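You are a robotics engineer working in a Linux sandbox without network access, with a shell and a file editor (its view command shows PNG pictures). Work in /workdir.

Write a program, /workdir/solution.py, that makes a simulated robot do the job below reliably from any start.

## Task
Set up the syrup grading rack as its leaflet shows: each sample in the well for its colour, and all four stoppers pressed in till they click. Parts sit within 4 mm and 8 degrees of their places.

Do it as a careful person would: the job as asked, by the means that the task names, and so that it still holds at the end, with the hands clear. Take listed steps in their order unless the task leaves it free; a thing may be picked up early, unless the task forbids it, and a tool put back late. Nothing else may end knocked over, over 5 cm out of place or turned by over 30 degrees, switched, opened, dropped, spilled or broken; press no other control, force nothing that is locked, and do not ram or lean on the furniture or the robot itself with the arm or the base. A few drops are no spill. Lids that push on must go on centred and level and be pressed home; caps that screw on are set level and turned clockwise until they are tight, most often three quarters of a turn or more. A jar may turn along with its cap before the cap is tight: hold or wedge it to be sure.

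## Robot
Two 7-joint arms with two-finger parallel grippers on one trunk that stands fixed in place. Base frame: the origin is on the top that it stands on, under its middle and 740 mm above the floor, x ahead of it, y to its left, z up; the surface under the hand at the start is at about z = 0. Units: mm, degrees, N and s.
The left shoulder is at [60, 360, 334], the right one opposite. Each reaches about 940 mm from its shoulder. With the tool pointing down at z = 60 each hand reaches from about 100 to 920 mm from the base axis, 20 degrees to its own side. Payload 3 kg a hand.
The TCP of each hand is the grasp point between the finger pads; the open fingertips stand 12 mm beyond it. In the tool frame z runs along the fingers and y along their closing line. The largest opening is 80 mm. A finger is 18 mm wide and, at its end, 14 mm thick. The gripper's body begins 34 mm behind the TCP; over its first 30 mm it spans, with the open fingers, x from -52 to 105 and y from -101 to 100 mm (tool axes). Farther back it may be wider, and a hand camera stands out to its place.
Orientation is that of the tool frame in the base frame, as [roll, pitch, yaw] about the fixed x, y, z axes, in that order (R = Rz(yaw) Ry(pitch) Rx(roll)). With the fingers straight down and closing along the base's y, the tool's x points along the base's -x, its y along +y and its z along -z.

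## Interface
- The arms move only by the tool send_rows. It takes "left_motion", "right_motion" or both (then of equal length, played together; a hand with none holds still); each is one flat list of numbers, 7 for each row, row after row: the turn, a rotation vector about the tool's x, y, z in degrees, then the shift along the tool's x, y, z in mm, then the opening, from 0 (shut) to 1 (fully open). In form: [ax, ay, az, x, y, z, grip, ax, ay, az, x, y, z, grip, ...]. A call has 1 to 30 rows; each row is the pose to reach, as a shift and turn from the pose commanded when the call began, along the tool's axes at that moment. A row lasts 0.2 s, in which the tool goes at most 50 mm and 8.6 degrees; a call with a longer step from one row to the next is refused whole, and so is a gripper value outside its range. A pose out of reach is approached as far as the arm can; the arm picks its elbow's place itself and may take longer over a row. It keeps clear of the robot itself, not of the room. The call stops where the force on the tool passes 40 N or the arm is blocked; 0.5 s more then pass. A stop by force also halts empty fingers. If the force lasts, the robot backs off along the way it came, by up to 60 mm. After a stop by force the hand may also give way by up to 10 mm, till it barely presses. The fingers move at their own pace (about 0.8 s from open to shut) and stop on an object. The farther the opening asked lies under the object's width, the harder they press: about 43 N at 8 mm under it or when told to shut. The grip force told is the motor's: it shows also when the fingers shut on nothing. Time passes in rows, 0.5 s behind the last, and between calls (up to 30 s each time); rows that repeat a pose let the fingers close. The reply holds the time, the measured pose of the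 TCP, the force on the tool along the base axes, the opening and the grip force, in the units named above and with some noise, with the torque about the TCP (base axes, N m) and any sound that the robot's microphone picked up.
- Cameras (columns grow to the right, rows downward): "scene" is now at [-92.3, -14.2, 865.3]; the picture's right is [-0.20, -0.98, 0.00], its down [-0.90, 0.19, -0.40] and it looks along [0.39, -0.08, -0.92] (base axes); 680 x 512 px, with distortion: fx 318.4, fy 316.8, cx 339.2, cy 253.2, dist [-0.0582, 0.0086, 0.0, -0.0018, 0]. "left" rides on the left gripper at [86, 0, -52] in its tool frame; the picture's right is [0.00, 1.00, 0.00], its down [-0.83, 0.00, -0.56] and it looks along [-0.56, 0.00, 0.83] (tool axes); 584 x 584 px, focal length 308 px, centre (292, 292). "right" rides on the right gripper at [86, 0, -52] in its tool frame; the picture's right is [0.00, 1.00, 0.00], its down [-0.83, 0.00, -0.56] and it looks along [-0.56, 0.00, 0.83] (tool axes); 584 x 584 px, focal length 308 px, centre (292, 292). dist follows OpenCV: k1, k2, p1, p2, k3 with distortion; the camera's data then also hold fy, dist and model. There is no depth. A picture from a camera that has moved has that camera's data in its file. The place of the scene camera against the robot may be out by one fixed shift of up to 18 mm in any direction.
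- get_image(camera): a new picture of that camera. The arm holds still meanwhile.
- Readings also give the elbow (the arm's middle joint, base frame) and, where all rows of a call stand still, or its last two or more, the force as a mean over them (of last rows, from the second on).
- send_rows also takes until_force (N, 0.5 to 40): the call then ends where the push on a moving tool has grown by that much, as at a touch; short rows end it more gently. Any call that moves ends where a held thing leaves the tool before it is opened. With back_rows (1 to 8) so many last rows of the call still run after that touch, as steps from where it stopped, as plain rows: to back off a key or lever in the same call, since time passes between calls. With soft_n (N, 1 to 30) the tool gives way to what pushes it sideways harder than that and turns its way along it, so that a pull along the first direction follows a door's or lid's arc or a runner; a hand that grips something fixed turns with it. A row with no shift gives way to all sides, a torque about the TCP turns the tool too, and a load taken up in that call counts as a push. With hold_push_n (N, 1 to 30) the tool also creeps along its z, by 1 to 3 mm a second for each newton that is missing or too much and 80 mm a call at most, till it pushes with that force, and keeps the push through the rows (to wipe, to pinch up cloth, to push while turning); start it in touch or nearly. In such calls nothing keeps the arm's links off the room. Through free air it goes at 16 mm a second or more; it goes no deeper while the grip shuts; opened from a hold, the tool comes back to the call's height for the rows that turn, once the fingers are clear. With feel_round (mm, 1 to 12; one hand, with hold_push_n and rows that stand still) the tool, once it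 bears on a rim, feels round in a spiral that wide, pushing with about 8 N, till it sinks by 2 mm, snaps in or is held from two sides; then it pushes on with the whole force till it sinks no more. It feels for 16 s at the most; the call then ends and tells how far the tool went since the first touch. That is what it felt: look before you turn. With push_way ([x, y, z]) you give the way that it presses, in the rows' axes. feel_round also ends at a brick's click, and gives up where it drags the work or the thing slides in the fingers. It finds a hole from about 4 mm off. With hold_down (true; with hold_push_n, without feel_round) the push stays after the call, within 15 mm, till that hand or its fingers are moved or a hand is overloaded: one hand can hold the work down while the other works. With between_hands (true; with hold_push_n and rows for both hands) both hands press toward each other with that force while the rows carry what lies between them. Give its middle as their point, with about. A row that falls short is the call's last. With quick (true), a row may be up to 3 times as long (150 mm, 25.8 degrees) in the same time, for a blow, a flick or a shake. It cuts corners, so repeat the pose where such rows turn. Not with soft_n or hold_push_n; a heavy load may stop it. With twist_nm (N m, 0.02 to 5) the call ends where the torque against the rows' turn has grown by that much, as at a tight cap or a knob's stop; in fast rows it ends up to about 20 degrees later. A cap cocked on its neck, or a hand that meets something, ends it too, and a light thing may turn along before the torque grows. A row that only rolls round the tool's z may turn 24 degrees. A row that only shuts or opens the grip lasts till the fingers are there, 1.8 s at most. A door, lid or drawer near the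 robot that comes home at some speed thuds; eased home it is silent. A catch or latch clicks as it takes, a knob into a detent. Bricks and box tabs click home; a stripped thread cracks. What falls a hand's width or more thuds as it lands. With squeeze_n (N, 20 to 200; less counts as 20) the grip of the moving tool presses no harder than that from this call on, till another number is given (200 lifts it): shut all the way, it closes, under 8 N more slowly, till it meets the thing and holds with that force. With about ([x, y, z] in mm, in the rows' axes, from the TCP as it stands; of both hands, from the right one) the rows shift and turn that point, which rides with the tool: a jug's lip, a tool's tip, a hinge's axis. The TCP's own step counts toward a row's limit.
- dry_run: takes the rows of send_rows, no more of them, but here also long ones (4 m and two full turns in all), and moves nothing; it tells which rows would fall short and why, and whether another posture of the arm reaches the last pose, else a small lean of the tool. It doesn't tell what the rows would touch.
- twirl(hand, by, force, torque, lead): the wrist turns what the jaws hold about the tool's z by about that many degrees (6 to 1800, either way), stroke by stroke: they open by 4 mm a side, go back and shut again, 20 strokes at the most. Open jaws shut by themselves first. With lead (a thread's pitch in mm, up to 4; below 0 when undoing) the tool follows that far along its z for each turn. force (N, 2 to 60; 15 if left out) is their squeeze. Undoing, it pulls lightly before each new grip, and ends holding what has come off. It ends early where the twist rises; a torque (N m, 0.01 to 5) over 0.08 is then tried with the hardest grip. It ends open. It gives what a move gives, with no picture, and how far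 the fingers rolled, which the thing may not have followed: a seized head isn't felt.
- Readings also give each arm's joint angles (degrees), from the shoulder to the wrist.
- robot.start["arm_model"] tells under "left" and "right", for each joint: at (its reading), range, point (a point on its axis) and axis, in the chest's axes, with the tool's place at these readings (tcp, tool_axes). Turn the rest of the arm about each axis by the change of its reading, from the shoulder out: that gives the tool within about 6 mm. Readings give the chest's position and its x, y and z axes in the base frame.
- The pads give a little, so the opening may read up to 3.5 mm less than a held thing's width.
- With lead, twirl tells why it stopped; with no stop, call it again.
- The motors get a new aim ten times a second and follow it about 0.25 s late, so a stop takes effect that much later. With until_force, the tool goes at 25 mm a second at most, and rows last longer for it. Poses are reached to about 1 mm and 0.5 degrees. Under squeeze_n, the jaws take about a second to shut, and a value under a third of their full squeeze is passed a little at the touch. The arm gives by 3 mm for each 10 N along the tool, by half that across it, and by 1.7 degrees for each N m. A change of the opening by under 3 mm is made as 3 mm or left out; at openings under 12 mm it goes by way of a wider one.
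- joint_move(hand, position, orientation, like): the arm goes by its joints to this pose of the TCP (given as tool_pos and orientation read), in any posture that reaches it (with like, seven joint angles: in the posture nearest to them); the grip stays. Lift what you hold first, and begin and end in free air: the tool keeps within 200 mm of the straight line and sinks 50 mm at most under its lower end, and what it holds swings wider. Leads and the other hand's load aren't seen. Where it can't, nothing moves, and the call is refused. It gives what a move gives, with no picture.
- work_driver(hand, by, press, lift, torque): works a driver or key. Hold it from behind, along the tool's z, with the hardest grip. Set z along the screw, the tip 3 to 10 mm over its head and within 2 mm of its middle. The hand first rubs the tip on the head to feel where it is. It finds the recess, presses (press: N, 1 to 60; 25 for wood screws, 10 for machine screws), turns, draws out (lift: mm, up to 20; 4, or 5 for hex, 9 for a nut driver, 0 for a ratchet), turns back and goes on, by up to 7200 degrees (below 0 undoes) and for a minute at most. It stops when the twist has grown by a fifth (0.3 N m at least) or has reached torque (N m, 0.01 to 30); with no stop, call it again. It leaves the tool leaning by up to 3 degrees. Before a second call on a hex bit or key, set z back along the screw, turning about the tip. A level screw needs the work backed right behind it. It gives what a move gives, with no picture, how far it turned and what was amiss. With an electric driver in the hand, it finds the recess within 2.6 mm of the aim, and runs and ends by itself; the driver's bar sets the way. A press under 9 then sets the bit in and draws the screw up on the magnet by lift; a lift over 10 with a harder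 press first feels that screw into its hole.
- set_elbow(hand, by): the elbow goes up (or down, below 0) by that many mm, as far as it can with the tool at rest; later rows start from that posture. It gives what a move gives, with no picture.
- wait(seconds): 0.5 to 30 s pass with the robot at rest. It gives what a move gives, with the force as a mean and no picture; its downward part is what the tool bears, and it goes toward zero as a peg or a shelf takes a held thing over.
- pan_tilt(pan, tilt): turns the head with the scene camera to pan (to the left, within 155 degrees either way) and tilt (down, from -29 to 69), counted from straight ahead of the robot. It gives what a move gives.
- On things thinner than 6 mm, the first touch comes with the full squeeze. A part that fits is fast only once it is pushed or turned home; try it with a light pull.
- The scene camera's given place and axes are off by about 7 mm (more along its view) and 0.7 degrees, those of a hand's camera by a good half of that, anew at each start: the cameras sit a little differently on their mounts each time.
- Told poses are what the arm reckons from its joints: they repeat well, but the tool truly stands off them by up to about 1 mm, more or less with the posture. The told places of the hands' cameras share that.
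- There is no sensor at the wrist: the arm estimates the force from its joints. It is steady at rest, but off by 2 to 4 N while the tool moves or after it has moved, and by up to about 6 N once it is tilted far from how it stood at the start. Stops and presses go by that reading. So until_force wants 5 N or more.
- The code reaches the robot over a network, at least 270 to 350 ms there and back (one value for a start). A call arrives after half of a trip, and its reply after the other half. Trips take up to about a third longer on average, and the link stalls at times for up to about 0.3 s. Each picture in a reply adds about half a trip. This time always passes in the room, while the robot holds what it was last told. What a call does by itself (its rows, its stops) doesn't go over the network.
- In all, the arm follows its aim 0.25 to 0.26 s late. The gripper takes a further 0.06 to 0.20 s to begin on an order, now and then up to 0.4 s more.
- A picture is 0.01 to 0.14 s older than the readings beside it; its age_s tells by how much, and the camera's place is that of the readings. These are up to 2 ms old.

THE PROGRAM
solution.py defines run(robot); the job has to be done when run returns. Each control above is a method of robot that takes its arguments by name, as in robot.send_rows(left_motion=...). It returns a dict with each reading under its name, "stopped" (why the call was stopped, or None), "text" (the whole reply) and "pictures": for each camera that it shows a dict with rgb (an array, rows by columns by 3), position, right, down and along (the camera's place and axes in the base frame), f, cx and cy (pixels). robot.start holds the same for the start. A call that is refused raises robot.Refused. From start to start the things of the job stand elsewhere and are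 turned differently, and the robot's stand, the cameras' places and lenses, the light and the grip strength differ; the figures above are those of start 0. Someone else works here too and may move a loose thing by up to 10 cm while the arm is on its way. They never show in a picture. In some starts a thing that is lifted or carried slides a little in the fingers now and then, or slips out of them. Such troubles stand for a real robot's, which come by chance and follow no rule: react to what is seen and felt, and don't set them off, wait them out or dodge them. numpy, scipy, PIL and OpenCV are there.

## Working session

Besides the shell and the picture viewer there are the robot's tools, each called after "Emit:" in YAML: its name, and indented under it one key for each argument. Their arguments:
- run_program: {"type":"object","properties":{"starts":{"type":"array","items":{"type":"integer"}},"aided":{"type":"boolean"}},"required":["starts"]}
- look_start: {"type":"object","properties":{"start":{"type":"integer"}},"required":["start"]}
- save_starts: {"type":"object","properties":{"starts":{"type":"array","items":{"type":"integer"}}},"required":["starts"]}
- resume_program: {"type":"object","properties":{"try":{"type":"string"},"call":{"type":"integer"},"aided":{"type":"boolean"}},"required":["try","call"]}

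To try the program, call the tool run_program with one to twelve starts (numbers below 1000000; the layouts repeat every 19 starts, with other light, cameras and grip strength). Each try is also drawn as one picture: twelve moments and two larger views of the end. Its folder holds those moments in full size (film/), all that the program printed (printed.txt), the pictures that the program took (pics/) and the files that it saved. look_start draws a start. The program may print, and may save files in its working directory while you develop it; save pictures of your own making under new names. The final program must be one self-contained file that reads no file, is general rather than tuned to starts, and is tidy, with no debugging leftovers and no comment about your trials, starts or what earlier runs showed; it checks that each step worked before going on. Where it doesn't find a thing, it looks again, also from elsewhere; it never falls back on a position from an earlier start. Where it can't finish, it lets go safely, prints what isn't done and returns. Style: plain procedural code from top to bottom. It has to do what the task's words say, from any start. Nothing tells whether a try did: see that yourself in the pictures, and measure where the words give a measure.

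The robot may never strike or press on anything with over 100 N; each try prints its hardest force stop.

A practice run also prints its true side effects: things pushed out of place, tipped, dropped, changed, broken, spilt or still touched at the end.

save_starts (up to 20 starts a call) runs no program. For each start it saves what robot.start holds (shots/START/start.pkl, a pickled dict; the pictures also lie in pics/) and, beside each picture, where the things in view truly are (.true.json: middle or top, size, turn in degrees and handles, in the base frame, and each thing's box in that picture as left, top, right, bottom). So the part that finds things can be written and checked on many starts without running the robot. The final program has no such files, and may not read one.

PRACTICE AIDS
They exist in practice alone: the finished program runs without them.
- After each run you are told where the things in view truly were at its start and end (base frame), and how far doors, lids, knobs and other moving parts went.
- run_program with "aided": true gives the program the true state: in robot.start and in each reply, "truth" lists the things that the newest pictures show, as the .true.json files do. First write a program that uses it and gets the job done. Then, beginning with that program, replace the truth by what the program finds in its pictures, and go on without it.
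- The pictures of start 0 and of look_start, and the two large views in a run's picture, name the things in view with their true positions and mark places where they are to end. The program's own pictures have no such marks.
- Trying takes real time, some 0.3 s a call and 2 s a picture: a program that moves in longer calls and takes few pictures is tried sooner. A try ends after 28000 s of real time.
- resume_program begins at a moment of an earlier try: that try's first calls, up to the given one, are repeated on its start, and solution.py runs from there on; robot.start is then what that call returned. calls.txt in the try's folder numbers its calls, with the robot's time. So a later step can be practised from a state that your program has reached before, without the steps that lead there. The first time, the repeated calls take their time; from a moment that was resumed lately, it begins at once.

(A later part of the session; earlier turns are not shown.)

```bash
cd /workdir; cat src/10_head.py src/20_geom.py src/25_shapes.py
```

```text
"""Sets up the syrup grading rack: four samples, four stoppers, the hydrometer, the backing plate.

Units are mm, degrees and N. A tool pose is a place with a heading (the way that the hand camera
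faces) and a lean about the closing line (above 0 with the camera side up).
"""
from itertools import permutations, product
from types import SimpleNamespace as Record

import cv2
import numpy as np
from scipy.spatial.transform import Rotation

HANDS = ("left", "right")
UP = np.array([0.0, 0.0, 1.0])
HIGH = 320.0  # a height of the TCP that clears everything on the table
PARKED = np.array([20.0, -42.0, 0.0, 72.0, 0.0, 90.0, -45.0])  # joint angles of an arm put away, high up

# The rack in its own frame: x runs from the golden well to the round hole, y toward the slot.
RACK_TOP, RACK_FLOOR, RACK_HALF = 40.0, 16.0, (135.0, 40.0)
WELLS, WELL_HALF = [(-105.0, -12.0), (-50.0, -12.0), (5.0, -12.0), (60.0, -12.0)], 15.8
HOLE, HOLE_RADIUS = (112.0, -12.0), 8.6
SLOT, SLOT_HALF = (-22.5, 27.0), (101.2, 2.6)

# A stopper's origin is the middle of its cap; that of the other things is the middle of their foot.
SAMPLE_TOP, CAP_HALF, STOPPER_FOOT, TRAY_FLOOR = 73.0, 6.5, 16.5, 6.0


# ---------------------------------------------------------------- geometry

def turn(axis, degrees):
    return Rotation.from_euler(axis, degrees, degrees=True).as_matrix()


def spin(vector):
    return Rotation.from_rotvec(vector, degrees=True).as_matrix()


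def spin_of(matrix):
    return Rotation.from_matrix(matrix).as_rotvec(degrees=True)


def tool_axes(heading, lean):
    return turn("z", heading) @ turn("y", 180.0 + lean)


def wrap(angle, period=360.0):
    return (angle + period / 2) % period - period / 2


def length(vector):
    return np.linalg.norm(vector, axis=-1)


def unit(vector):
    return vector / np.maximum(length(vector), 1e-9)[..., None]


def bearing(vector):
    return np.degrees(np.arctan2(vector[..., 1], vector[..., 0]))


def way(degrees):
    angle = np.radians(degrees)
    return np.stack([np.cos(angle), np.sin(angle), 0 * angle], -1)


def placed(pose, points):
    """Points of a level thing with the pose (x, y, z, yaw), in the base frame."""
    return np.asarray(points, float) @ turn("z", pose[3]).T + pose[:3]


def corners(low, high):
    return np.array([[x, y, z] for x in (low[0], high[0]) for y in (low[1], high[1])
                     for z in (low[2], high[2])], float)


def line_marks(start, end, count):
    """Marks along an edge: rows of a point and the edge's direction there."""
    start, end = np.array(start, float), np.array(end, float)
    share = (np.arange(count)[:, None] + 0.5) / count
    return np.hstack([start + share * (end - start), np.tile(unit(end - start), (count, 1))])


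def ring_marks(x, y, z, radius, count):
    angles = (np.arange(count) + 0.5) * 360.0 / count
    return np.hstack([radius * way(angles) + [x, y, z], way(angles + 90)])


def frame_marks(x, y, z, half_x, half_y, pitch, inset=1.5):
    """Marks round a level rectangle, counter-clockwise."""
    sides = []
    for angle, out, half in ((0, half_x, half_y), (90, half_y, half_x), (180, half_x, half_y), (270, half_y, half_x)):
        middle, along = np.array([x, y, z]) + out * way(angle), (half - inset) * way(angle + 90)
        sides.append(line_marks(middle - along, middle + along, max(2, int(2 * half / pitch))))
    return np.vstack(sides)


def moved_marks(marks, axes, origin):
    return np.hstack([marks[:, :3] @ axes.T + origin, marks[:, 3:6] @ axes.T])


# ---------------------------------------------------------------- things

def lathe(profile, count=24):
    """Vertices of a body of revolution from (radius, z) pairs."""
    return np.vstack([radius * way(np.arange(count) * 360.0 / count) + z * UP for radius, z in profile])


def skin(low, high, pitch):
    """Points all over the faces of a box."""
    ticks = [np.linspace(a, b, max(2, int((b - a) / pitch) + 2)) for a, b in zip(low, high)]
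    grid = np.stack(np.meshgrid(*ticks), -1).reshape(-1, 3)
    return grid[((grid == low) | (grid == high)).any(1)]


def rod(radius, low, high, pitch=5.0, count=12):
    return lathe([(radius, z) for z in np.linspace(low, high, int((high - low) / pitch) + 2)], count)


def leaflet_face():
    across, up = np.meshgrid(np.linspace(-210, 210, 43), np.linspace(0, 1, 29))
    return np.stack([across, 123 * up, 265 * up], -1).reshape(-1, 3)


def tray_points():
    rim = frame_marks(0, -3, 12, 114, 99, 5, 0)[:, :3]
    sockets = [lathe([(11, 14)], 8) + [x, -63, 0] for x in (-72, -24, 24, 72)]
    clips = [skin((x - 12, 55, 6), (x + 12, 75, 20), 8) for x in (-70, 70)]
    return np.vstack([rim, rim - [0, 0, 6], rod(12, 6, 30)] + sockets + clips)


CLOUDS = {
    "rack": skin((-137, -42, 0), (137, 42, RACK_TOP), 8),
    "sample": np.vstack([skin((-15, -15, 0), (15, 15, 54), 6), rod(9.8, 57, 73), [[0, 0, 73]]]),
    "stopper": np.vstack([rod(11.5, -6.5, 6.5), rod(5.5, -16.5, -9, count=6), [[0, 0, 6.5]]]),
    "hydrometer": np.vstack([rod(8, 0, 62, count=8), rod(4, 66, 131, 4, 4)]),
    "plate": skin((-100, -2, 0), (100, 2, 90), 7),
    "leaflet": leaflet_face(),
    "tray": tray_points(),
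}


def new_thing(kind, origin, axes=np.eye(3)):
    return Record(kind=kind, origin=np.array(origin, float), axes=axes, well=0, in_rack=False, pressed=False, home=False)


def cloud_of(thing):
    return CLOUDS[thing.kind] @ thing.axes.T + thing.origin


def obstacles(job, arm, without=None):
    """Points on everything that is known to stand in an arm's way."""
    load = arm.load and arm.load.thing
    clouds = [cloud_of(thing) for thing in job.things if thing is not without and thing is not load]
    return np.vstack(clouds + [job.clutter, job.body] + [other.at_rest for other in job.arms if other is not arm])


def hand_boxes(opening):
    """The hand as boxes (low, high) in the tool frame: fingers, body, lead, camera and wrist."""
    boxes = []
    for half_x, inner, outer, low, high in ((9.5, 0, 15, -6, 12), (10, 2, 21, -18, -6), (11, 6, 27, -34, -18)):
        boxes.append([(-half_x, opening / 2 + inner, low), (half_x, opening / 2 + outer, high)])
        boxes.append([(-half_x, -opening / 2 - outer, low), (half_x, -opening / 2 - inner, high)])
    boxes += [[(-23, -102, -60), (23, 102, -34)], [(-32, -102, -150), (32, 102, -60)],
              [(-53, -17, -97), (-23, 17, -48)], [(23, -9, -106), (80, 9, -70)],
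              [(70, -17, -97), (110, 17, -48)], [(-46, -46, -260), (46, 46, -100)]]
    return np.array(boxes, float)


GUARD = np.array([[(-57.0, -20.0, -97.0), (0.0, 20.0, -34.0)]])  # what the robot adds to the hand to guard itself


def box_gap(boxes, origin, axes, points, table=2.0):
    """The least distance (up to 30) from boxes that ride with a tool to the points; below 0 if they meet the table."""
    middle, half = boxes.mean(1), (boxes[:, 1] - boxes[:, 0]) / 2
    if (origin[2] + middle @ axes[2] - half @ np.abs(axes[2])).min() < table:
        return -1.0
    local = (points - origin) @ axes
    local = local[((local > boxes[:, 0].min(0) - 30) & (local < boxes[:, 1].max(0) + 30)).all(1)]
    out = np.abs(local[:, None] - middle) - half
    return (length(np.maximum(out, 0)) + np.minimum(out.max(-1), 0)).min(initial=30.0)


def robot_points(arms):
    """The arms' feet and columns with the margin that the robot keeps from them, and the foot of the mast."""
    foot = lathe([(90 if 55 < z < 125 else 86, z) for z in range(0, 140, 12)], 48)
    column = lathe([(84, z) for z in range(150, 280, 16)], 32)
    return np.vstack([foot + arm.shoulder + [9, -4 * arm.side, 0] for arm in arms]
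                     + [column + arm.shoulder for arm in arms] + [skin((-90, -60, 0), (80, 60, 120), 15)])


def parked_points(arm):
    """The shoulder and the upper arm of a parked arm."""
    _, _, hinges, axes = forward(arm, PARKED)
    ball = lathe([(62 * np.cos(angle), 62 * np.sin(angle)) for angle in np.linspace(-1.3, 1.3, 7)], 14)
    middles = [hinges[1] + along * axes[1] for along in (-68, -34, 0, 34, 68)]
    middles += [hinges[1] + share * (hinges[3] - hinges[1]) for share in (0.2, 0.4, 0.6)]
    return np.vstack([ball + middle for middle in middles])
```

```bash
cd /workdir; cat src/30_motion.py
```

```text
# ---------------------------------------------------------------- arms

class Setback(Exception):
    """A step didn't work out as planned."""


def camera_of(picture):
    axes = np.array([picture["right"], picture["down"], picture["along"]], float).T
    return np.array(picture["position"], float), Rotation.from_matrix(axes).as_matrix()


def new_arm(start, hand):
    model, chest = start["arm_model"][hand], np.array(start["chest position"])
    axes = unit(np.array(model["axis"], float))
    cross = np.array([np.cross(np.eye(3), axis) for axis in axes])
    points = np.array(model["point"], float) + chest
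    place, tool = np.array(start[hand + "_tool_pos"], float), turn("xyz", start[hand + "_orientation"])
    eye, camera = camera_of(start["pictures"][hand])
    arm = Record(hand=hand, side=1 if hand == "left" else -1, zero=np.array(model["at"], float),
                  limits=np.array(model["range"], float), points=points, axes=axes, cross=cross,
                  shoulder=points[0] * [1, 1, 0], tcp=np.array(model["tcp"], float) + chest,
                  tool=Rotation.from_matrix(np.array(model["tool_axes"], float).T).as_matrix(),
                  eye=tool.T @ (eye - place), camera=tool.T @ camera,
                  opening=80.0, load=None, mount=np.zeros(6), heading=None, parked=False)
    arm.at_rest = parked_points(arm)
    return arm


def forward(arm, joints):
    """The tool's place and axes, and each joint's point and axis, at these joint angles."""
    angles = np.radians(joints - arm.zero)[:, None, None]
    steps = np.eye(3) + np.sin(angles) * arm.cross + (1 - np.cos(angles)) * (arm.cross @ arm.cross)
    rotation, shift, points, axes = np.eye(3), np.zeros(3), np.empty((7, 3)), np.empty((7, 3))
    for i in range(7):
        points[i], axes[i] = rotation @ arm.points[i] + shift, rotation @ arm.axes[i]
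        rotation = rotation @ steps[i]
        shift = points[i] - rotation @ arm.points[i]
    return rotation @ arm.tcp + shift, rotation @ arm.tool, points, axes


def joints_toward(arm, joints, pose):
    """The joint angles nearest to these that reach a pose close by, as the arm itself picks them."""
    goal = tool_axes(pose[3], pose[4])
    for _ in range(3):
        tcp, tool, hinges, axes = forward(arm, joints)
        skew = goal @ tool.T - tool @ goal.T
        error = np.r_[(pose[:3] - tcp) / 300, skew[2, 1] / 2, skew[0, 2] / 2, skew[1, 0] / 2]
        jacobian = np.vstack([np.cross(axes, tcp - hinges).T / 300, axes.T])
        joints = joints + np.degrees(jacobian.T @ np.linalg.solve(jacobian @ jacobian.T + 1e-4 * np.eye(6), error))
    return joints, length(error) < 0.01


def spare_range(arm, joints):
    """Degrees left to the nearest joint limit, or to a straight elbow."""
    return min(np.minimum(joints - arm.limits[:, 0], arm.limits[:, 1] - joints).min(), joints[3] - 36)


def links_clear(arm, joints, points):
    hinges = forward(arm, joints)[2]
    forearm = hinges[3] + np.linspace(0, 1, 7)[:, None] * (hinges[4] - hinges[3])
    tall = points[points[:, 2] > forearm[:, 2].min() - 85]
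    return forearm[:, 2].min() > 90 and length(tall[:, None] - forearm).min(initial=99) > 70


def posture_after(arm, joints, poses, points):
    """The joint angles after these poses, or None where a joint runs out or the forearm meets something."""
    for pose in poses:
        before = joints
        joints, reached = joints_toward(arm, joints, pose)
        if not reached or spare_range(arm, joints) < 2 or np.abs(joints - before).max() > 35 \
                or not links_clear(arm, joints, points):
            return None
    return joints


def natural_joints(arm, pose):
    """The posture with the elbow up that reaches a pose, or None."""
    pose = headings_for(arm, pose)
    facing = bearing(pose[:3] - arm.shoulder)
    joints = np.array([-arm.side * facing, 15, 0, 130, 0, 35, arm.side * (pose[3] - facing)])
    start = np.r_[forward(arm, joints)[0], pose[3], 0]
    for share in np.linspace(0, 1, 7)[1:]:
        joints, reached = joints_toward(arm, joints, start + share * (pose - start))
    return joints if reached and spare_range(arm, joints) > 3 else None


def tool_now(job, arm):
    return np.array(job.now[arm.hand + "_tool_pos"], float), turn("xyz", job.now[arm.hand + "_orientation"])


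def joints_now(job, arm):
    return np.array(job.now[arm.hand + "_joint angles"], float)


def width_now(job, arm):
    return job.now[arm.hand + "_grip_width"]


def pose_now(job, arm, near=None):
    """The measured pose as (x, y, z, heading, lean), the heading counted on through whole turns."""
    place, axes = tool_now(job, arm)
    near = arm.heading if near is None else near
    near = bearing(place - arm.shoulder) + arm.side * joints_now(job, arm)[6] if near is None else near
    heading = near + wrap(bearing(axes[:, 1]) - 90 - near)
    return np.r_[place, heading, np.degrees(np.arctan2(axes[2, 0], -axes[2, 2]))]


def shifted(pose, shift):
    return pose + np.r_[shift, 0, 0]


def leg(start, end, pace=40.0):
    """Poses from start to end that begin and end gently, at most pace mm apart."""
    change = end - start
    rows = max(length(change[:3]) / pace, length(change[3:]) / 7.5)
    count = int(np.ceil(rows * 1.2)) + (rows > 1)
    weights = np.minimum(1.0, 0.5 * np.minimum(np.arange(count) + 1, count - np.arange(count)))
    return [start + share * change for share in np.cumsum(weights) / weights.sum()] if count else [end]


def route(arm, start, end, height, timing):
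    """Up to a height, across while keeping off the shoulder, and down. The hand turns early, on the way or late."""
    top = max(height, start[2], end[2])
    first, last = np.r_[start[:2], top, start[3:]], np.r_[end[:2], top, end[3:]]
    middle = {"early": np.r_[first[:3], last[3:]], "late": np.r_[last[:3], first[3:]]}.get(timing)
    stops = [start, first, last, end] if middle is None else [start, first, middle, last, end]
    poses = []
    for a, b in zip(stops, stops[1:]):
        if np.abs(a - b).max() < 0.05:
            continue
        near = [min(length(pose[:2] - arm.shoulder[:2]), 350.0) for pose in (a, b)]
        for pose in leg(a, b, 36.0):
            share = length(pose[:2] - a[:2]) / max(length(b[:2] - a[:2]), 1e-6)
            out = pose[:2] - arm.shoulder[:2]
            pose[:2] += unit(out) * max(0.0, near[0] + share * (near[1] - near[0]) - length(out))
            before = poses[-1] if poses else start
            poses += list(np.linspace(before, pose, 2 + int(length(pose[:3] - before[:3]) / 42))[1:])
    return poses or [end]


def headings_for(arm, pose):
    """The pose with its heading put into the range of the arm's last joint."""
    facing = bearing(pose[:3] - arm.shoulder)
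    middle = facing + arm.side * arm.limits[6].mean()
    return np.r_[pose[:3], middle + wrap(pose[3] - middle), pose[4]]


def gap_at(boxes, pose, points):
    return box_gap(boxes, pose[:3], tool_axes(pose[3], pose[4]), points)


def find_route(arm, joints, start, end, points, boxes):
    """The lowest route that the joints can follow and that clears everything: (poses, joints at its end)."""
    end = headings_for(arm, end)
    under = -min((corners(*box) @ tool_axes(0, lean)[2]).min() for box in boxes for lean in (start[4], end[4]))
    near = length(end[:2] - start[:2]) < 100 and abs(end[3] - start[3]) < 30
    for clear in (30.0, 65.0, 145.0, 115.0, 210.0, 300.0)[0 if near else 2:]:
        for timing in ("along", "late", "early"):
            poses = route(arm, start, end, clear + max(under, 12.0), timing)
            crossing = [pose for pose in poses
                        if min(np.abs(pose - other)[[0, 1, 3, 4]].max() for other in (start, end)) > 1]
            if all(gap_at(boxes, pose, points) > 14 for pose in crossing):
                reached = posture_after(arm, joints, poses, points)
                if reached is not None:
                    return poses, reached
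    return None, None


def rows_for(job, arm, poses):
    place, axes = tool_now(job, arm)
    rows = [np.r_[spin_of(axes.T @ tool_axes(pose[3], pose[4])), axes.T @ (pose[:3] - place), arm.opening / 80]
            for pose in poses]
    return {arm.hand + "_motion": [float(value) for value in np.concatenate(rows)]}


def send(job, arm, poses, **options):
    """Plays poses in one call and returns why it was stopped, if it was."""
    try:
        job.now = job.robot.send_rows(**rows_for(job, arm, poses), **options)
    except job.robot.Refused as refusal:
        raise Setback(f"a move of the {arm.hand} arm was refused: {refusal}")
    job.clicked |= "snap" in job.now["text"]
    arm.heading, arm.parked = pose_now(job, arm, poses[len(poses) // 2][3])[3], False
    return job.now["stopped"]


def follow(job, arm, poses):
    """Plays a path through free air."""
    calls = -(-len(poses) // 22)
    for part in np.array_split(np.array(poses), calls):
        stopped = send(job, arm, list(part))
        if stopped or length(tool_now(job, arm)[0] - part[-1][:3]) > 6:
            raise Setback(f"the {arm.hand} arm didn't get to {part[-1].round()} ({stopped})")


def go_straight(job, arm, pose, pace=40.0):
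    follow(job, arm, leg(pose_now(job, arm), pose, pace))


def reachable(job, arm, poses):
    """Asks the robot whether the arm gets through these poses from where it is."""
    steps = unit(np.diff([pose_now(job, arm), *poses], axis=0))
    bends = np.r_[length(np.diff(steps, axis=0)), 9.0] + 0.1 * (np.arange(len(poses)) % 6 == 5)
    keep = np.sort(np.argsort(-bends)[:30])
    try:
        return "fall short" not in job.robot.dry_run(**rows_for(job, arm, [poses[i] for i in keep]))["text"]
    except job.robot.Refused:
        return False


def load_box(hold):
    cloud = CLOUDS[hold.thing.kind] @ hold.axes.T + hold.origin
    return np.array([[cloud.min(0), cloud.max(0)]])


def carried_boxes(arm):
    """The hand's boxes, and one round its load."""
    boxes = hand_boxes(max(arm.opening, 30.0))
    return boxes if arm.load is None else np.concatenate([boxes, load_box(arm.load)])


def at_height(pose, height):
    return np.r_[pose[:2], height, pose[3:]]


def rise(job, arm, height):
    """Straight up, as far as the arm gets."""
    pose = pose_now(job, arm)
    if pose[2] < height - 2:
        send(job, arm, leg(pose, at_height(pose, height)))


def swing_is_clear(job, arm, start, end):
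    points, boxes = obstacles(job, arm), hand_boxes(80.0)
    for share in np.linspace(0, 1, 16)[1:]:
        joints = start + share * (end - start)
        tcp, tool = forward(arm, joints)[:2]
        if tcp[2] < 200 or box_gap(boxes, tcp, tool, points) < 20 or not links_clear(arm, joints, points):
            return False
    return True


def joint_move(job, arm, joints):
    tcp, tool = forward(arm, joints)[:2]
    orientation = Rotation.from_matrix(tool).as_euler("xyz", degrees=True)
    try:
        job.now = job.robot.joint_move(hand=arm.hand, position=tcp.tolist(), orientation=orientation.tolist(),
                                       like=joints.tolist())
    except job.robot.Refused as refusal:
        raise Setback(f"the {arm.hand} arm can't swing to {tcp.round()}: {refusal}")
    arm.heading, arm.parked = None, False
    if job.now["stopped"]:
        raise Setback(f"the {arm.hand} arm was stopped in a swing: {job.now['stopped']}")


def swing(job, arm, joints):
    """Takes the empty hand by the joints to a posture high over the table."""
    for height in (HIGH, HIGH + 70, HIGH + 140):
        rise(job, arm, height)
        if swing_is_clear(job, arm, joints_now(job, arm), joints):
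            break
    start = joints_now(job, arm)
    try:
        joint_move(job, arm, joints)
    except Setback:
        if job.now["stopped"]:
            raise
        for share in (0.33, 0.67, 1.0):
            joint_move(job, arm, start + share * (joints - start))


def swung(job, arm, joints):
    """Swings the arm to a posture and tells if the robot had a way there."""
    try:
        swing(job, arm, joints)
    except Setback:
        if job.now["stopped"]:
            raise
        return False
    return True


def park(job, arm):
    """Puts the arm away over its own shoulder."""
    if not arm.parked:
        swing(job, arm, PARKED)
        arm.parked = True


def make_room(job, arm):
    for other in job.arms:
        if other is not arm:
            park(job, other)


def posture_above(job, arm, pose, joints):
    """The posture high over a pose from which the arm comes down to it with these joint angles."""
    pose = headings_for(arm, pose)
    points, boxes = obstacles(job, arm), hand_boxes(30.0)
    for height in (HIGH, HIGH - 50, HIGH - 100):
        poses = leg(pose, at_height(pose, max(height, pose[2])))
        above = posture_after(arm, joints, poses, points)
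        if above is not None and gap_at(boxes, poses[-1], points) > 25:
            return above
    return None


def travel(job, arm, pose):
    """Brings the hand to a pose over whatever stands about."""
    points = obstacles(job, arm)
    poses, _ = find_route(arm, joints_now(job, arm), pose_now(job, arm), pose, points, carried_boxes(arm))
    if poses is None:
        raise Setback(f"the {arm.hand} arm has no way to {pose.round()}")
    follow(job, arm, poses)


def reach(job, arm, pose):
    """Brings the empty hand to a pose, in a natural posture."""
    make_room(job, arm)
    joints = natural_joints(arm, pose)
    above = None if joints is None else posture_above(job, arm, pose, joints)
    if above is None:
        raise Setback(f"the {arm.hand} arm can't reach {pose.round()}")
    poses, after = find_route(arm, joints_now(job, arm), pose_now(job, arm), pose, obstacles(job, arm), carried_boxes(arm))
    if poses is None or np.abs(after - joints).max() > 25:
        swing(job, arm, above)
        poses = leg(pose_now(job, arm), headings_for(arm, pose))
    follow(job, arm, poses)


def set_opening(job, arm, opening):
    arm.opening = opening
    job.now = job.robot.send_rows(**{arm.hand + "_motion": [0.0] * 6 + [opening / 80]})
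```

```bash
cd /workdir; cat src/40_views.py src/45_fit.py src/50_rack.py
```

```text
# ---------------------------------------------------------------- pictures

def view_of(picture, arm, place, axes, opening):
    """A hand camera's picture, with the tool's pose when it was taken."""
    eye, camera = camera_of(picture)
    rgb = cv2.GaussianBlur(np.asarray(picture["rgb"], np.float32), (0, 0), 0.7)
    view = Record(arm=arm, told=(eye, camera), focal=float(picture["f"]), rgb=rgb, place=place, tool=axes,
                  opening=opening, centre=np.array([picture["cx"], picture["cy"]]) - 0.5)
    aim(view, arm.mount)
    return view


def aim(view, mount):
    """Sets the camera's true place and axes from the error of its mount."""
    eye, camera = view.told
    view.eye, view.axes, view.free = eye + camera @ mount[:3], camera @ spin(mount[3:]), None


def look(job, arm):
    picture = job.robot.get_image(camera=arm.hand)["pictures"][arm.hand]
    return view_of(picture, arm, *tool_now(job, arm), width_now(job, arm))


def project(view, points):
    local = (points - view.eye) @ view.axes
    return view.focal * local[..., :2] / np.maximum(local[..., 2:], 3.0) + view.centre


def sample(image, pixels):
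    """Values of an image at pixels in an array of any shape; 0 outside it."""
    flat = pixels.reshape(-1, 2).astype(np.float32)
    padded = np.vstack([flat, np.zeros((-len(flat) % 1024, 2), np.float32)]).reshape(-1, 1024, 2)
    values = cv2.remap(image, padded, None, cv2.INTER_LINEAR)
    return values.reshape((-1,) + image.shape[2:])[:len(flat)].reshape(pixels.shape[:-1] + image.shape[2:])


def blot(mask, view, vertices, margin):
    """Clears the pixels of a mask that a convex body covers."""
    hull = cv2.convexHull(np.clip(project(view, vertices), -4000, 4000).round().astype(np.int32))
    cv2.fillConvexPoly(mask, hull, 0)
    cv2.polylines(mask, [hull], True, 0, 2 * margin + 1)


def free_pixels(view):
    """1 where the hand doesn't hide the room."""
    if view.free is None:
        view.free = np.pad(np.ones(np.subtract(view.rgb.shape[:2], 4), np.uint8), 2)
        for box in hand_boxes(view.opening)[:7]:
            blot(view.free, view, corners(*box) @ view.tool.T + view.place, 3 if view.arm.mount.any() else 16)
    return view.free


def plan_grid(low, high, pitch):
    """Points of a level grid, x along the columns."""
    xs, ys = (np.arange(a, b + 0.01, pitch) for a, b in zip(low, high))
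    return np.stack([*np.meshgrid(xs, ys), np.zeros((len(ys), len(xs)))], -1)


def from_above(view, image, points):
    """An image laid out on a grid of points, and where it is valid."""
    pixels = project(view, points)
    return sample(image, pixels), sample(free_pixels(view), pixels) > 0


def find_edges(view, marks, reach, free):
    """The strongest edge within reach pixels across each mark: its pixel, normal and contrast, and if it's in sight."""
    pixels = project(view, marks[:, :3])
    along = unit(project(view, marks[:, :3] + 0.5 * marks[:, 3:6]) - pixels)
    normals, steps = along[:, ::-1] * [1, -1], np.arange(-reach - 1, reach + 1.1, 0.5)
    line = pixels[:, None] + normals[:, None] * steps[:, None]
    colours = sum(sample(view.rgb, line + shift * along[:, None]) for shift in (-1, 0, 1)) / 3
    slope = length(colours[:, 2:] - colours[:, :-2]) / np.sqrt(colours[:, 1:-1].mean(-1) + 30)
    before, here, after = slope[:, :-2], slope[:, 1:-1], slope[:, 2:]
    peaks = here * (here >= before) * (here > after) / (1 + (steps[2:-2] / reach) ** 2)
    index, best = np.arange(len(marks)), peaks.argmax(1)
    before, here, after = before[index, best], here[index, best], after[index, best]
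    offsets = steps[2:-2][best] + 0.25 * np.clip((before - after) / np.minimum(before - 2 * here + after, -1e-6), -1, 1)
    visible = (sample(free, pixels) > 0) & ((marks[:, :3] - view.eye) @ view.axes[:, 2] > 20)
    return pixels + normals * offsets[:, None], normals, here * (peaks[index, best] > 0), visible


def solve(misfit, state, start, spread, scale, rounds=3):
    """Lessens errors in pixels, heeding those over the scale less, with a state that is expected near its start."""
    for _ in range(rounds):
        errors = misfit(state)
        slopes = np.array([misfit(state + step) - errors for step in 0.01 * np.eye(len(state))]) / 0.01
        weighted = slopes / (1 + (errors / scale) ** 2)
        state = state - np.linalg.solve(weighted @ slopes.T + np.diag(spread ** -2.0),
                                        weighted @ errors + (state - start) / spread ** 2)
    return state

# ---------------------------------------------------------------- fitting shapes to pictures

def facing(marks, normal):
    return np.hstack([marks, np.tile(normal, (len(marks), 1))])


def sample_shape():
    square = np.vstack([9.95 * 2 ** 0.5 * way(45.0 + angle) + 5 * way(angle + np.linspace(0, 90, 5))
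                        for angle in (0, 90, 180, 270)])
    body = np.vstack([square + 2.5 * UP, square + 50.4 * UP, lathe([(9.6, 61)])])
    shoulder = [facing(line_marks(15.1 * way(angle) - 10 * way(angle + 90) + 50.4 * UP,
                                  15.1 * way(angle) + 10 * way(angle + 90) + 50.4 * UP, 10), way(angle) + 0.1 * UP)
                for angle in (0.0, 90.0, 180.0, 270.0)]
    rings = [facing(ring_marks(0, 0, SAMPLE_TOP, radius, 24), UP) for radius in (9.6, 7.1)]
    return Record(parts=[body, lathe([(9.6, 61), (9.6, SAMPLE_TOP)])], creases=np.vstack(shoulder + rings))


def stopper_shape():
    rings = [facing(ring_marks(0, 0, z, radius, count), np.sign(z) * UP)
             for radius, z, count in ((10.05, CAP_HALF, 20), (10.55, -7.0, 14), (5.0, -STOPPER_FOOT, 10))]
    return Record(parts=[lathe([(10.55, -7), (11.6, 0), (11.35, 3.6), (10.05, CAP_HALF)]),
                         lathe([(6, -CAP_HALF), (5, -STOPPER_FOOT)], 16)], creases=np.vstack(rings))


def rack_marks():
    wells = [frame_marks(x, y, RACK_TOP, WELL_HALF, WELL_HALF, 4, 2.5) for x, y in WELLS]
    return np.vstack(wells + [ring_marks(*HOLE, RACK_TOP, HOLE_RADIUS, 20), frame_marks(*SLOT, RACK_TOP, *SLOT_HALF, 6),
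                              frame_marks(0, 0, RACK_TOP, *RACK_HALF, 7, 4)])


SHAPES = {
    "sample": sample_shape(),
    "stopper": stopper_shape(),
    "hydrometer": Record(parts=[lathe([(6.5, 0), (8, 10), (8, 59), (3.7, 68)], 16),
                                lathe([(3.7, 68), (3.7, 129), (2, 131)], 16)], creases=np.zeros((0, 9))),
    "plate": Record(parts=[corners((-100, -2, 0), (100, 2, 90))], creases=np.zeros((0, 9))),
    "rack": Record(parts=[corners((-135, -40, 0), (135, 40, RACK_TOP))], creases=facing(rack_marks(), UP)),
    "leaflet": Record(parts=[np.array([[x, y, z] for x in (-210, 210) for y, z in ((0, 0), (123, 265))], float)],
                      creases=np.zeros((0, 9))),
}


def parts_of(thing):
    return [part @ thing.axes.T + thing.origin for part in SHAPES[thing.kind].parts]


def marks_of(view, thing):
    """The outlines and creases that a thing shows to a camera, in the thing's own frame."""
    shape, eye = SHAPES[thing.kind], (view.eye - thing.origin) @ thing.axes
    marks = [shape.creases[((eye - shape.creases[:, :3]) * shape.creases[:, 6:]).sum(1) > 0, :6]]
    nearer = []
    for part in sorted(shape.parts * (thing.kind != "rack"), key=lambda part: length(part.mean(0) - eye)):
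        pixels = project(view, part @ thing.axes.T + thing.origin)
        order = cv2.convexHull(pixels.astype(np.float32), returnPoints=False).ravel()
        sides, run = np.roll(part[order], -1, 0) - part[order], length(np.roll(pixels[order], -1, 0) - pixels[order])
        ends = np.cumsum(np.minimum(run, 800) + 1e-6)
        stops = np.linspace(0, ends[-1], int(np.clip(ends[-1] / 3, 16, 40 + ends[-1] / 10)), endpoint=False) + 1e-7
        index = np.searchsorted(ends, stops)
        share = 1 - (ends[index] - stops) / (np.minimum(run, 800) + 1e-6)[index]
        outline = np.hstack([part[order][index] + share[:, None] * sides[index], unit(sides[index])])
        for hull in nearer:
            shown = project(view, outline[:, :3] @ thing.axes.T + thing.origin)
            outline = outline[[cv2.pointPolygonTest(hull, tuple(pixel), True) < -1 for pixel in shown.tolist()]]
        marks.append(outline)
        nearer.append(pixels[order].astype(np.float32))
    return np.vstack(marks)


def middle_of(thing):
    points = np.vstack(parts_of(thing))
    return (points.min(0) + points.max(0)) / 2


def blot_thing(mask, view, thing, above=0.0):
    """Clears the pixels of a mask that a thing covers with what it has above a height."""
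    for part in parts_of(thing) if thing.kind in SHAPES else []:
        if part[:, 2].max() > above and ((part - view.eye) @ view.axes[:, 2]).min() > 5:
            blot(mask, view, np.maximum(part, [-np.inf, -np.inf, above]), 2)


def sights_of(thing, views, others):
    """The pictures that show a thing, each with a mask that is 1 where neither the hand nor other things hide it."""
    middle, sights = middle_of(thing), []
    clouds = [(other, cloud_of(other)) for other in others if other is not thing]
    nearest = [(other, cloud[length(cloud - middle).argmin()]) for other, cloud in clouds]
    for view in views:
        if (middle - view.eye) @ view.axes[:, 2] > 30 and sample(free_pixels(view), project(view, cloud_of(thing))).any():
            free = free_pixels(view).copy()
            for other, point in nearest:
                if thing.kind == "rack" or (view.eye - point) @ (point - middle) > 0:
                    blot_thing(free, view, other, RACK_TOP * (thing.kind == "rack"))
            sights.append((view, free))
    return sights


def cap_match(stopper, view, free):
    """How well the dark red pixels round a stopper match its cap, from -1 to 1; NaN where much of the cap is hidden."""
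    zoom = 2 * length(stopper.origin - view.eye) / view.focal
    middle, ticks = project(view, stopper.origin), (np.arange(81) - 40) / zoom
    pixels = middle + np.stack(np.meshgrid(ticks, ticks), -1)
    shown = sample(free, pixels) > 0
    cap, plug = (cv2.convexHull(((project(view, part) - middle) * zoom + 40).round().astype(np.int32))
                 for part in parts_of(stopper))
    expected = cv2.fillConvexPoly(np.zeros((81, 81), np.uint8), cap, 1)
    if (view.eye - stopper.origin) @ stopper.axes[:, 2] < -CAP_HALF:
        cv2.fillConvexPoly(expected, plug, 0)
    if (shown * expected).sum() <= 0.5 * expected.sum():
        return np.nan
    cue = np.log(sample(view.rgb, pixels)[shown] + 10) @ [1.0, -2.5, 1.0]
    cue = np.clip(cue, *np.percentile(cue, (40, 82)))
    return np.mean((cue - cue.mean()) * expected[shown]) / (cue.std() * expected[shown].std() + 1e-6)


def fit(thing, sights, spread, reaches, frame=None, floor=-np.inf):
    """A copy of a thing, moved so that its edges over a floor meet those in the pictures.

    The spread tells how far it may be off: shifts and turns along its own axes or a frame's. The reaches are in mm.
    The copy's support is the share of its edges that each picture confirms, its score that of all together.
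    """
    found, state, spread = Record(**vars(thing)), np.zeros(6), np.array(spread, float)
    frame = thing.axes if frame is None else frame

    def pose(state):
        return spin(frame @ state[3:]) @ thing.axes, thing.origin + frame @ state[:3]

    def errors_in(edge, axes, origin):
        return ((project(edge.view, edge.points @ axes.T + origin) - edge.pixels) * edge.normals).sum(1)

    def misfit(state):
        axes, origin = pose(state)
        return np.concatenate([errors_in(edge, axes, origin) * edge.weights for edge in edges] + [[]])

    for reach in (*reaches, 0.0):
        edges = []
        for view, free in sights:
            marks = marks_of(view, found)
            in_room, pixels_per_mm = moved_marks(marks, found.axes, found.origin), view.focal / length(found.origin - view.eye)
            pixels, normals, contrast, visible = find_edges(view, in_room, max(2.0, round(reach * pixels_per_mm)), free)
            visible &= in_room[:, 2] > floor
            edges.append(Record(view=view, points=marks[visible, :3], pixels=pixels[visible], normals=normals[visible],
                                weights=np.clip(contrast[visible] - 0.25, 0, 1), slack=0.8 + 0.25 * pixels_per_mm))
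        if reach:
            state = solve(misfit, state, np.zeros(6), spread, 0.5 + reach * 0.4, 2)
            found.axes, found.origin = pose(state)
    confirmed = [edge.weights * np.exp(-(errors_in(edge, *pose(state)) / edge.slack) ** 2) for edge in edges]
    found.support = np.array([values.sum() / (len(values) + 5) for values in confirmed])
    found.score = sum(map(np.sum, confirmed)) / (sum(map(len, confirmed)) + 10)
    if thing.kind == "stopper":
        matches = np.array([cap_match(found, *sight) for sight in sights])
        found.score = (found.score + np.nansum(matches) / (np.isfinite(matches).sum() + 0.1)) / 2
    return found

# ---------------------------------------------------------------- finding the rack, and the cameras' mounts

def rack_pattern(yaw, pitch):
    """The rack's top as a pattern: 1 in its openings, below 0 on the wood between them."""
    x, y, _ = np.moveaxis(plan_grid((-144, -144), (144, 144), pitch) @ turn("z", yaw), -1, 0)
    dark = (abs(x - SLOT[0]) < SLOT_HALF[0]) & (abs(y - SLOT[1]) < SLOT_HALF[1])
    dark |= np.hypot(x - HOLE[0], y - HOLE[1]) < HOLE_RADIUS
    for well in WELLS:
        dark |= np.maximum(abs(x - well[0]), abs(y - well[1])) < WELL_HALF
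    wood = (abs(x) < RACK_HALF[0] - 2) & (abs(y) < RACK_HALF[1] - 2) & ~dark
    return (dark / dark.sum() - wood / wood.sum()).astype(np.float32)


def spot_rack(view, middle, span, yaws):
    """The best match of the rack's pattern within a span round a place: (score, pose)."""
    pitch = 2.0
    grid = plan_grid(middle[:2] - span - 144, middle[:2] + span + 144, pitch)
    red, valid = from_above(view, np.log(view.rgb[..., 0] + 10), grid + RACK_TOP * UP)
    around = cv2.morphologyEx(np.where(valid, red, 0), cv2.MORPH_CLOSE, np.ones((25, 25), np.uint8))
    dark = (np.clip((around - red - 0.15) / 0.3, 0, 1) * valid).astype(np.float32)
    best = (-1.0, None)
    for yaw in yaws:
        _, score, _, (column, row) = cv2.minMaxLoc(cv2.matchTemplate(dark, rack_pattern(yaw, pitch), cv2.TM_CCORR))
        best = max(best, (score, np.r_[grid[row + 72, column + 72], yaw]), key=lambda entry: entry[0])
    return best


def finger_marks(opening):
    """Edges of the black pads, in the tool's frame."""
    edges = [((8.8, 9.4, -3.5), (8.8, 9.4, 7.5)), ((-7, 8.6, -5.5), (7, 8.6, -5.5)),
             ((8.8, 3, 9.55), (8.8, 12, 9.55)), ((-8.8, 1.5, -5.55), (-8.8, 6.5, -5.55))]
    marks = np.vstack([line_marks(start, end, 6) for start, end in edges]) + [0, opening / 2, 0, 0, 0, 0]
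    return np.vstack([marks, marks * [1, -1, 1, 1, -1, 1]])


def calibrate(arm, views, guess):
    """Fits the error of a hand camera's mount to its pictures of the rack and the fingers. Returns the rack's pose."""
    spotted = [(view, *spot_rack(view, guess, 24, guess[3] + np.arange(-4, 4.1, 1.0))) for view in views]
    outline = corners((-135, -40, RACK_TOP), (135, 40, RACK_TOP))[::2]
    seen = [(view, project(view, placed(pose, outline))) for view, score, pose in spotted if score > 0.45]
    if len(seen) < 3:
        raise Setback(f"the {arm.hand} camera didn't see the rack often enough")
    # The state: the rack's pose, the mount's error, and the arm's own small error in each picture.
    start = np.r_[guess, np.zeros(6 + 6 * len(seen))]
    spread = np.r_[30, 30, 0.01, 10, 5, 5, 5, 0.4, 0.4, 0.4, np.tile([0.5, 0.5, 0.5, 0.08, 0.08, 0.08], len(seen))]

    def shown(state, index, marks, on_rack):
        view = seen[index][0]
        aim(view, state[4:10] + on_rack * state[10:].reshape(-1, 6)[index])
        return moved_marks(marks, *((turn("z", state[3]), state[:3]) if on_rack else (view.tool, view.place)))

    def corner_errors(state):
        marks = np.hstack([outline, outline])
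        return np.concatenate([(project(view, shown(state, index, marks, True)[:, :3]) - pixels).ravel() / 3
                               for index, (view, pixels) in enumerate(seen)])

    def edge_errors(state):
        return np.concatenate([((project(seen[index][0], shown(state, index, marks, on_rack)[:, :3]) - pixels)
                                * normals).sum(1) for index, marks, on_rack, pixels, normals in edges])

    state = solve(corner_errors, start, start, spread, 3.0, 5)
    for reach in (5.0, 3.0, 3.0, 2.0, 1.5):
        arm.mount, edges = state[4:10], []
        for (index, (view, _)), on_rack in product(enumerate(seen), (True, False) if reach < 5 else (True,)):
            marks = rack_marks() if on_rack else finger_marks(view.opening)
            in_room = shown(state, index, marks, on_rack)
            pixels, normals, contrast, visible = find_edges(view, in_room, reach * (1 if on_rack else 2), free_pixels(view))
            good = (visible | (not on_rack)) & (contrast > 0.5)
            edges.append((index, marks[good], on_rack, pixels[good], normals[good]))
        state = solve(edge_errors, state, start, spread, reach / 3)
    errors = np.abs(edge_errors(state))
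    if np.median(errors) > 0.7 or len(errors) < 400:
        raise Setback(f"the {arm.hand} camera's pictures of the rack don't agree")
    arm.mount = state[4:10]
    for view in views:
        aim(view, arm.mount)
    return state[:4]
```

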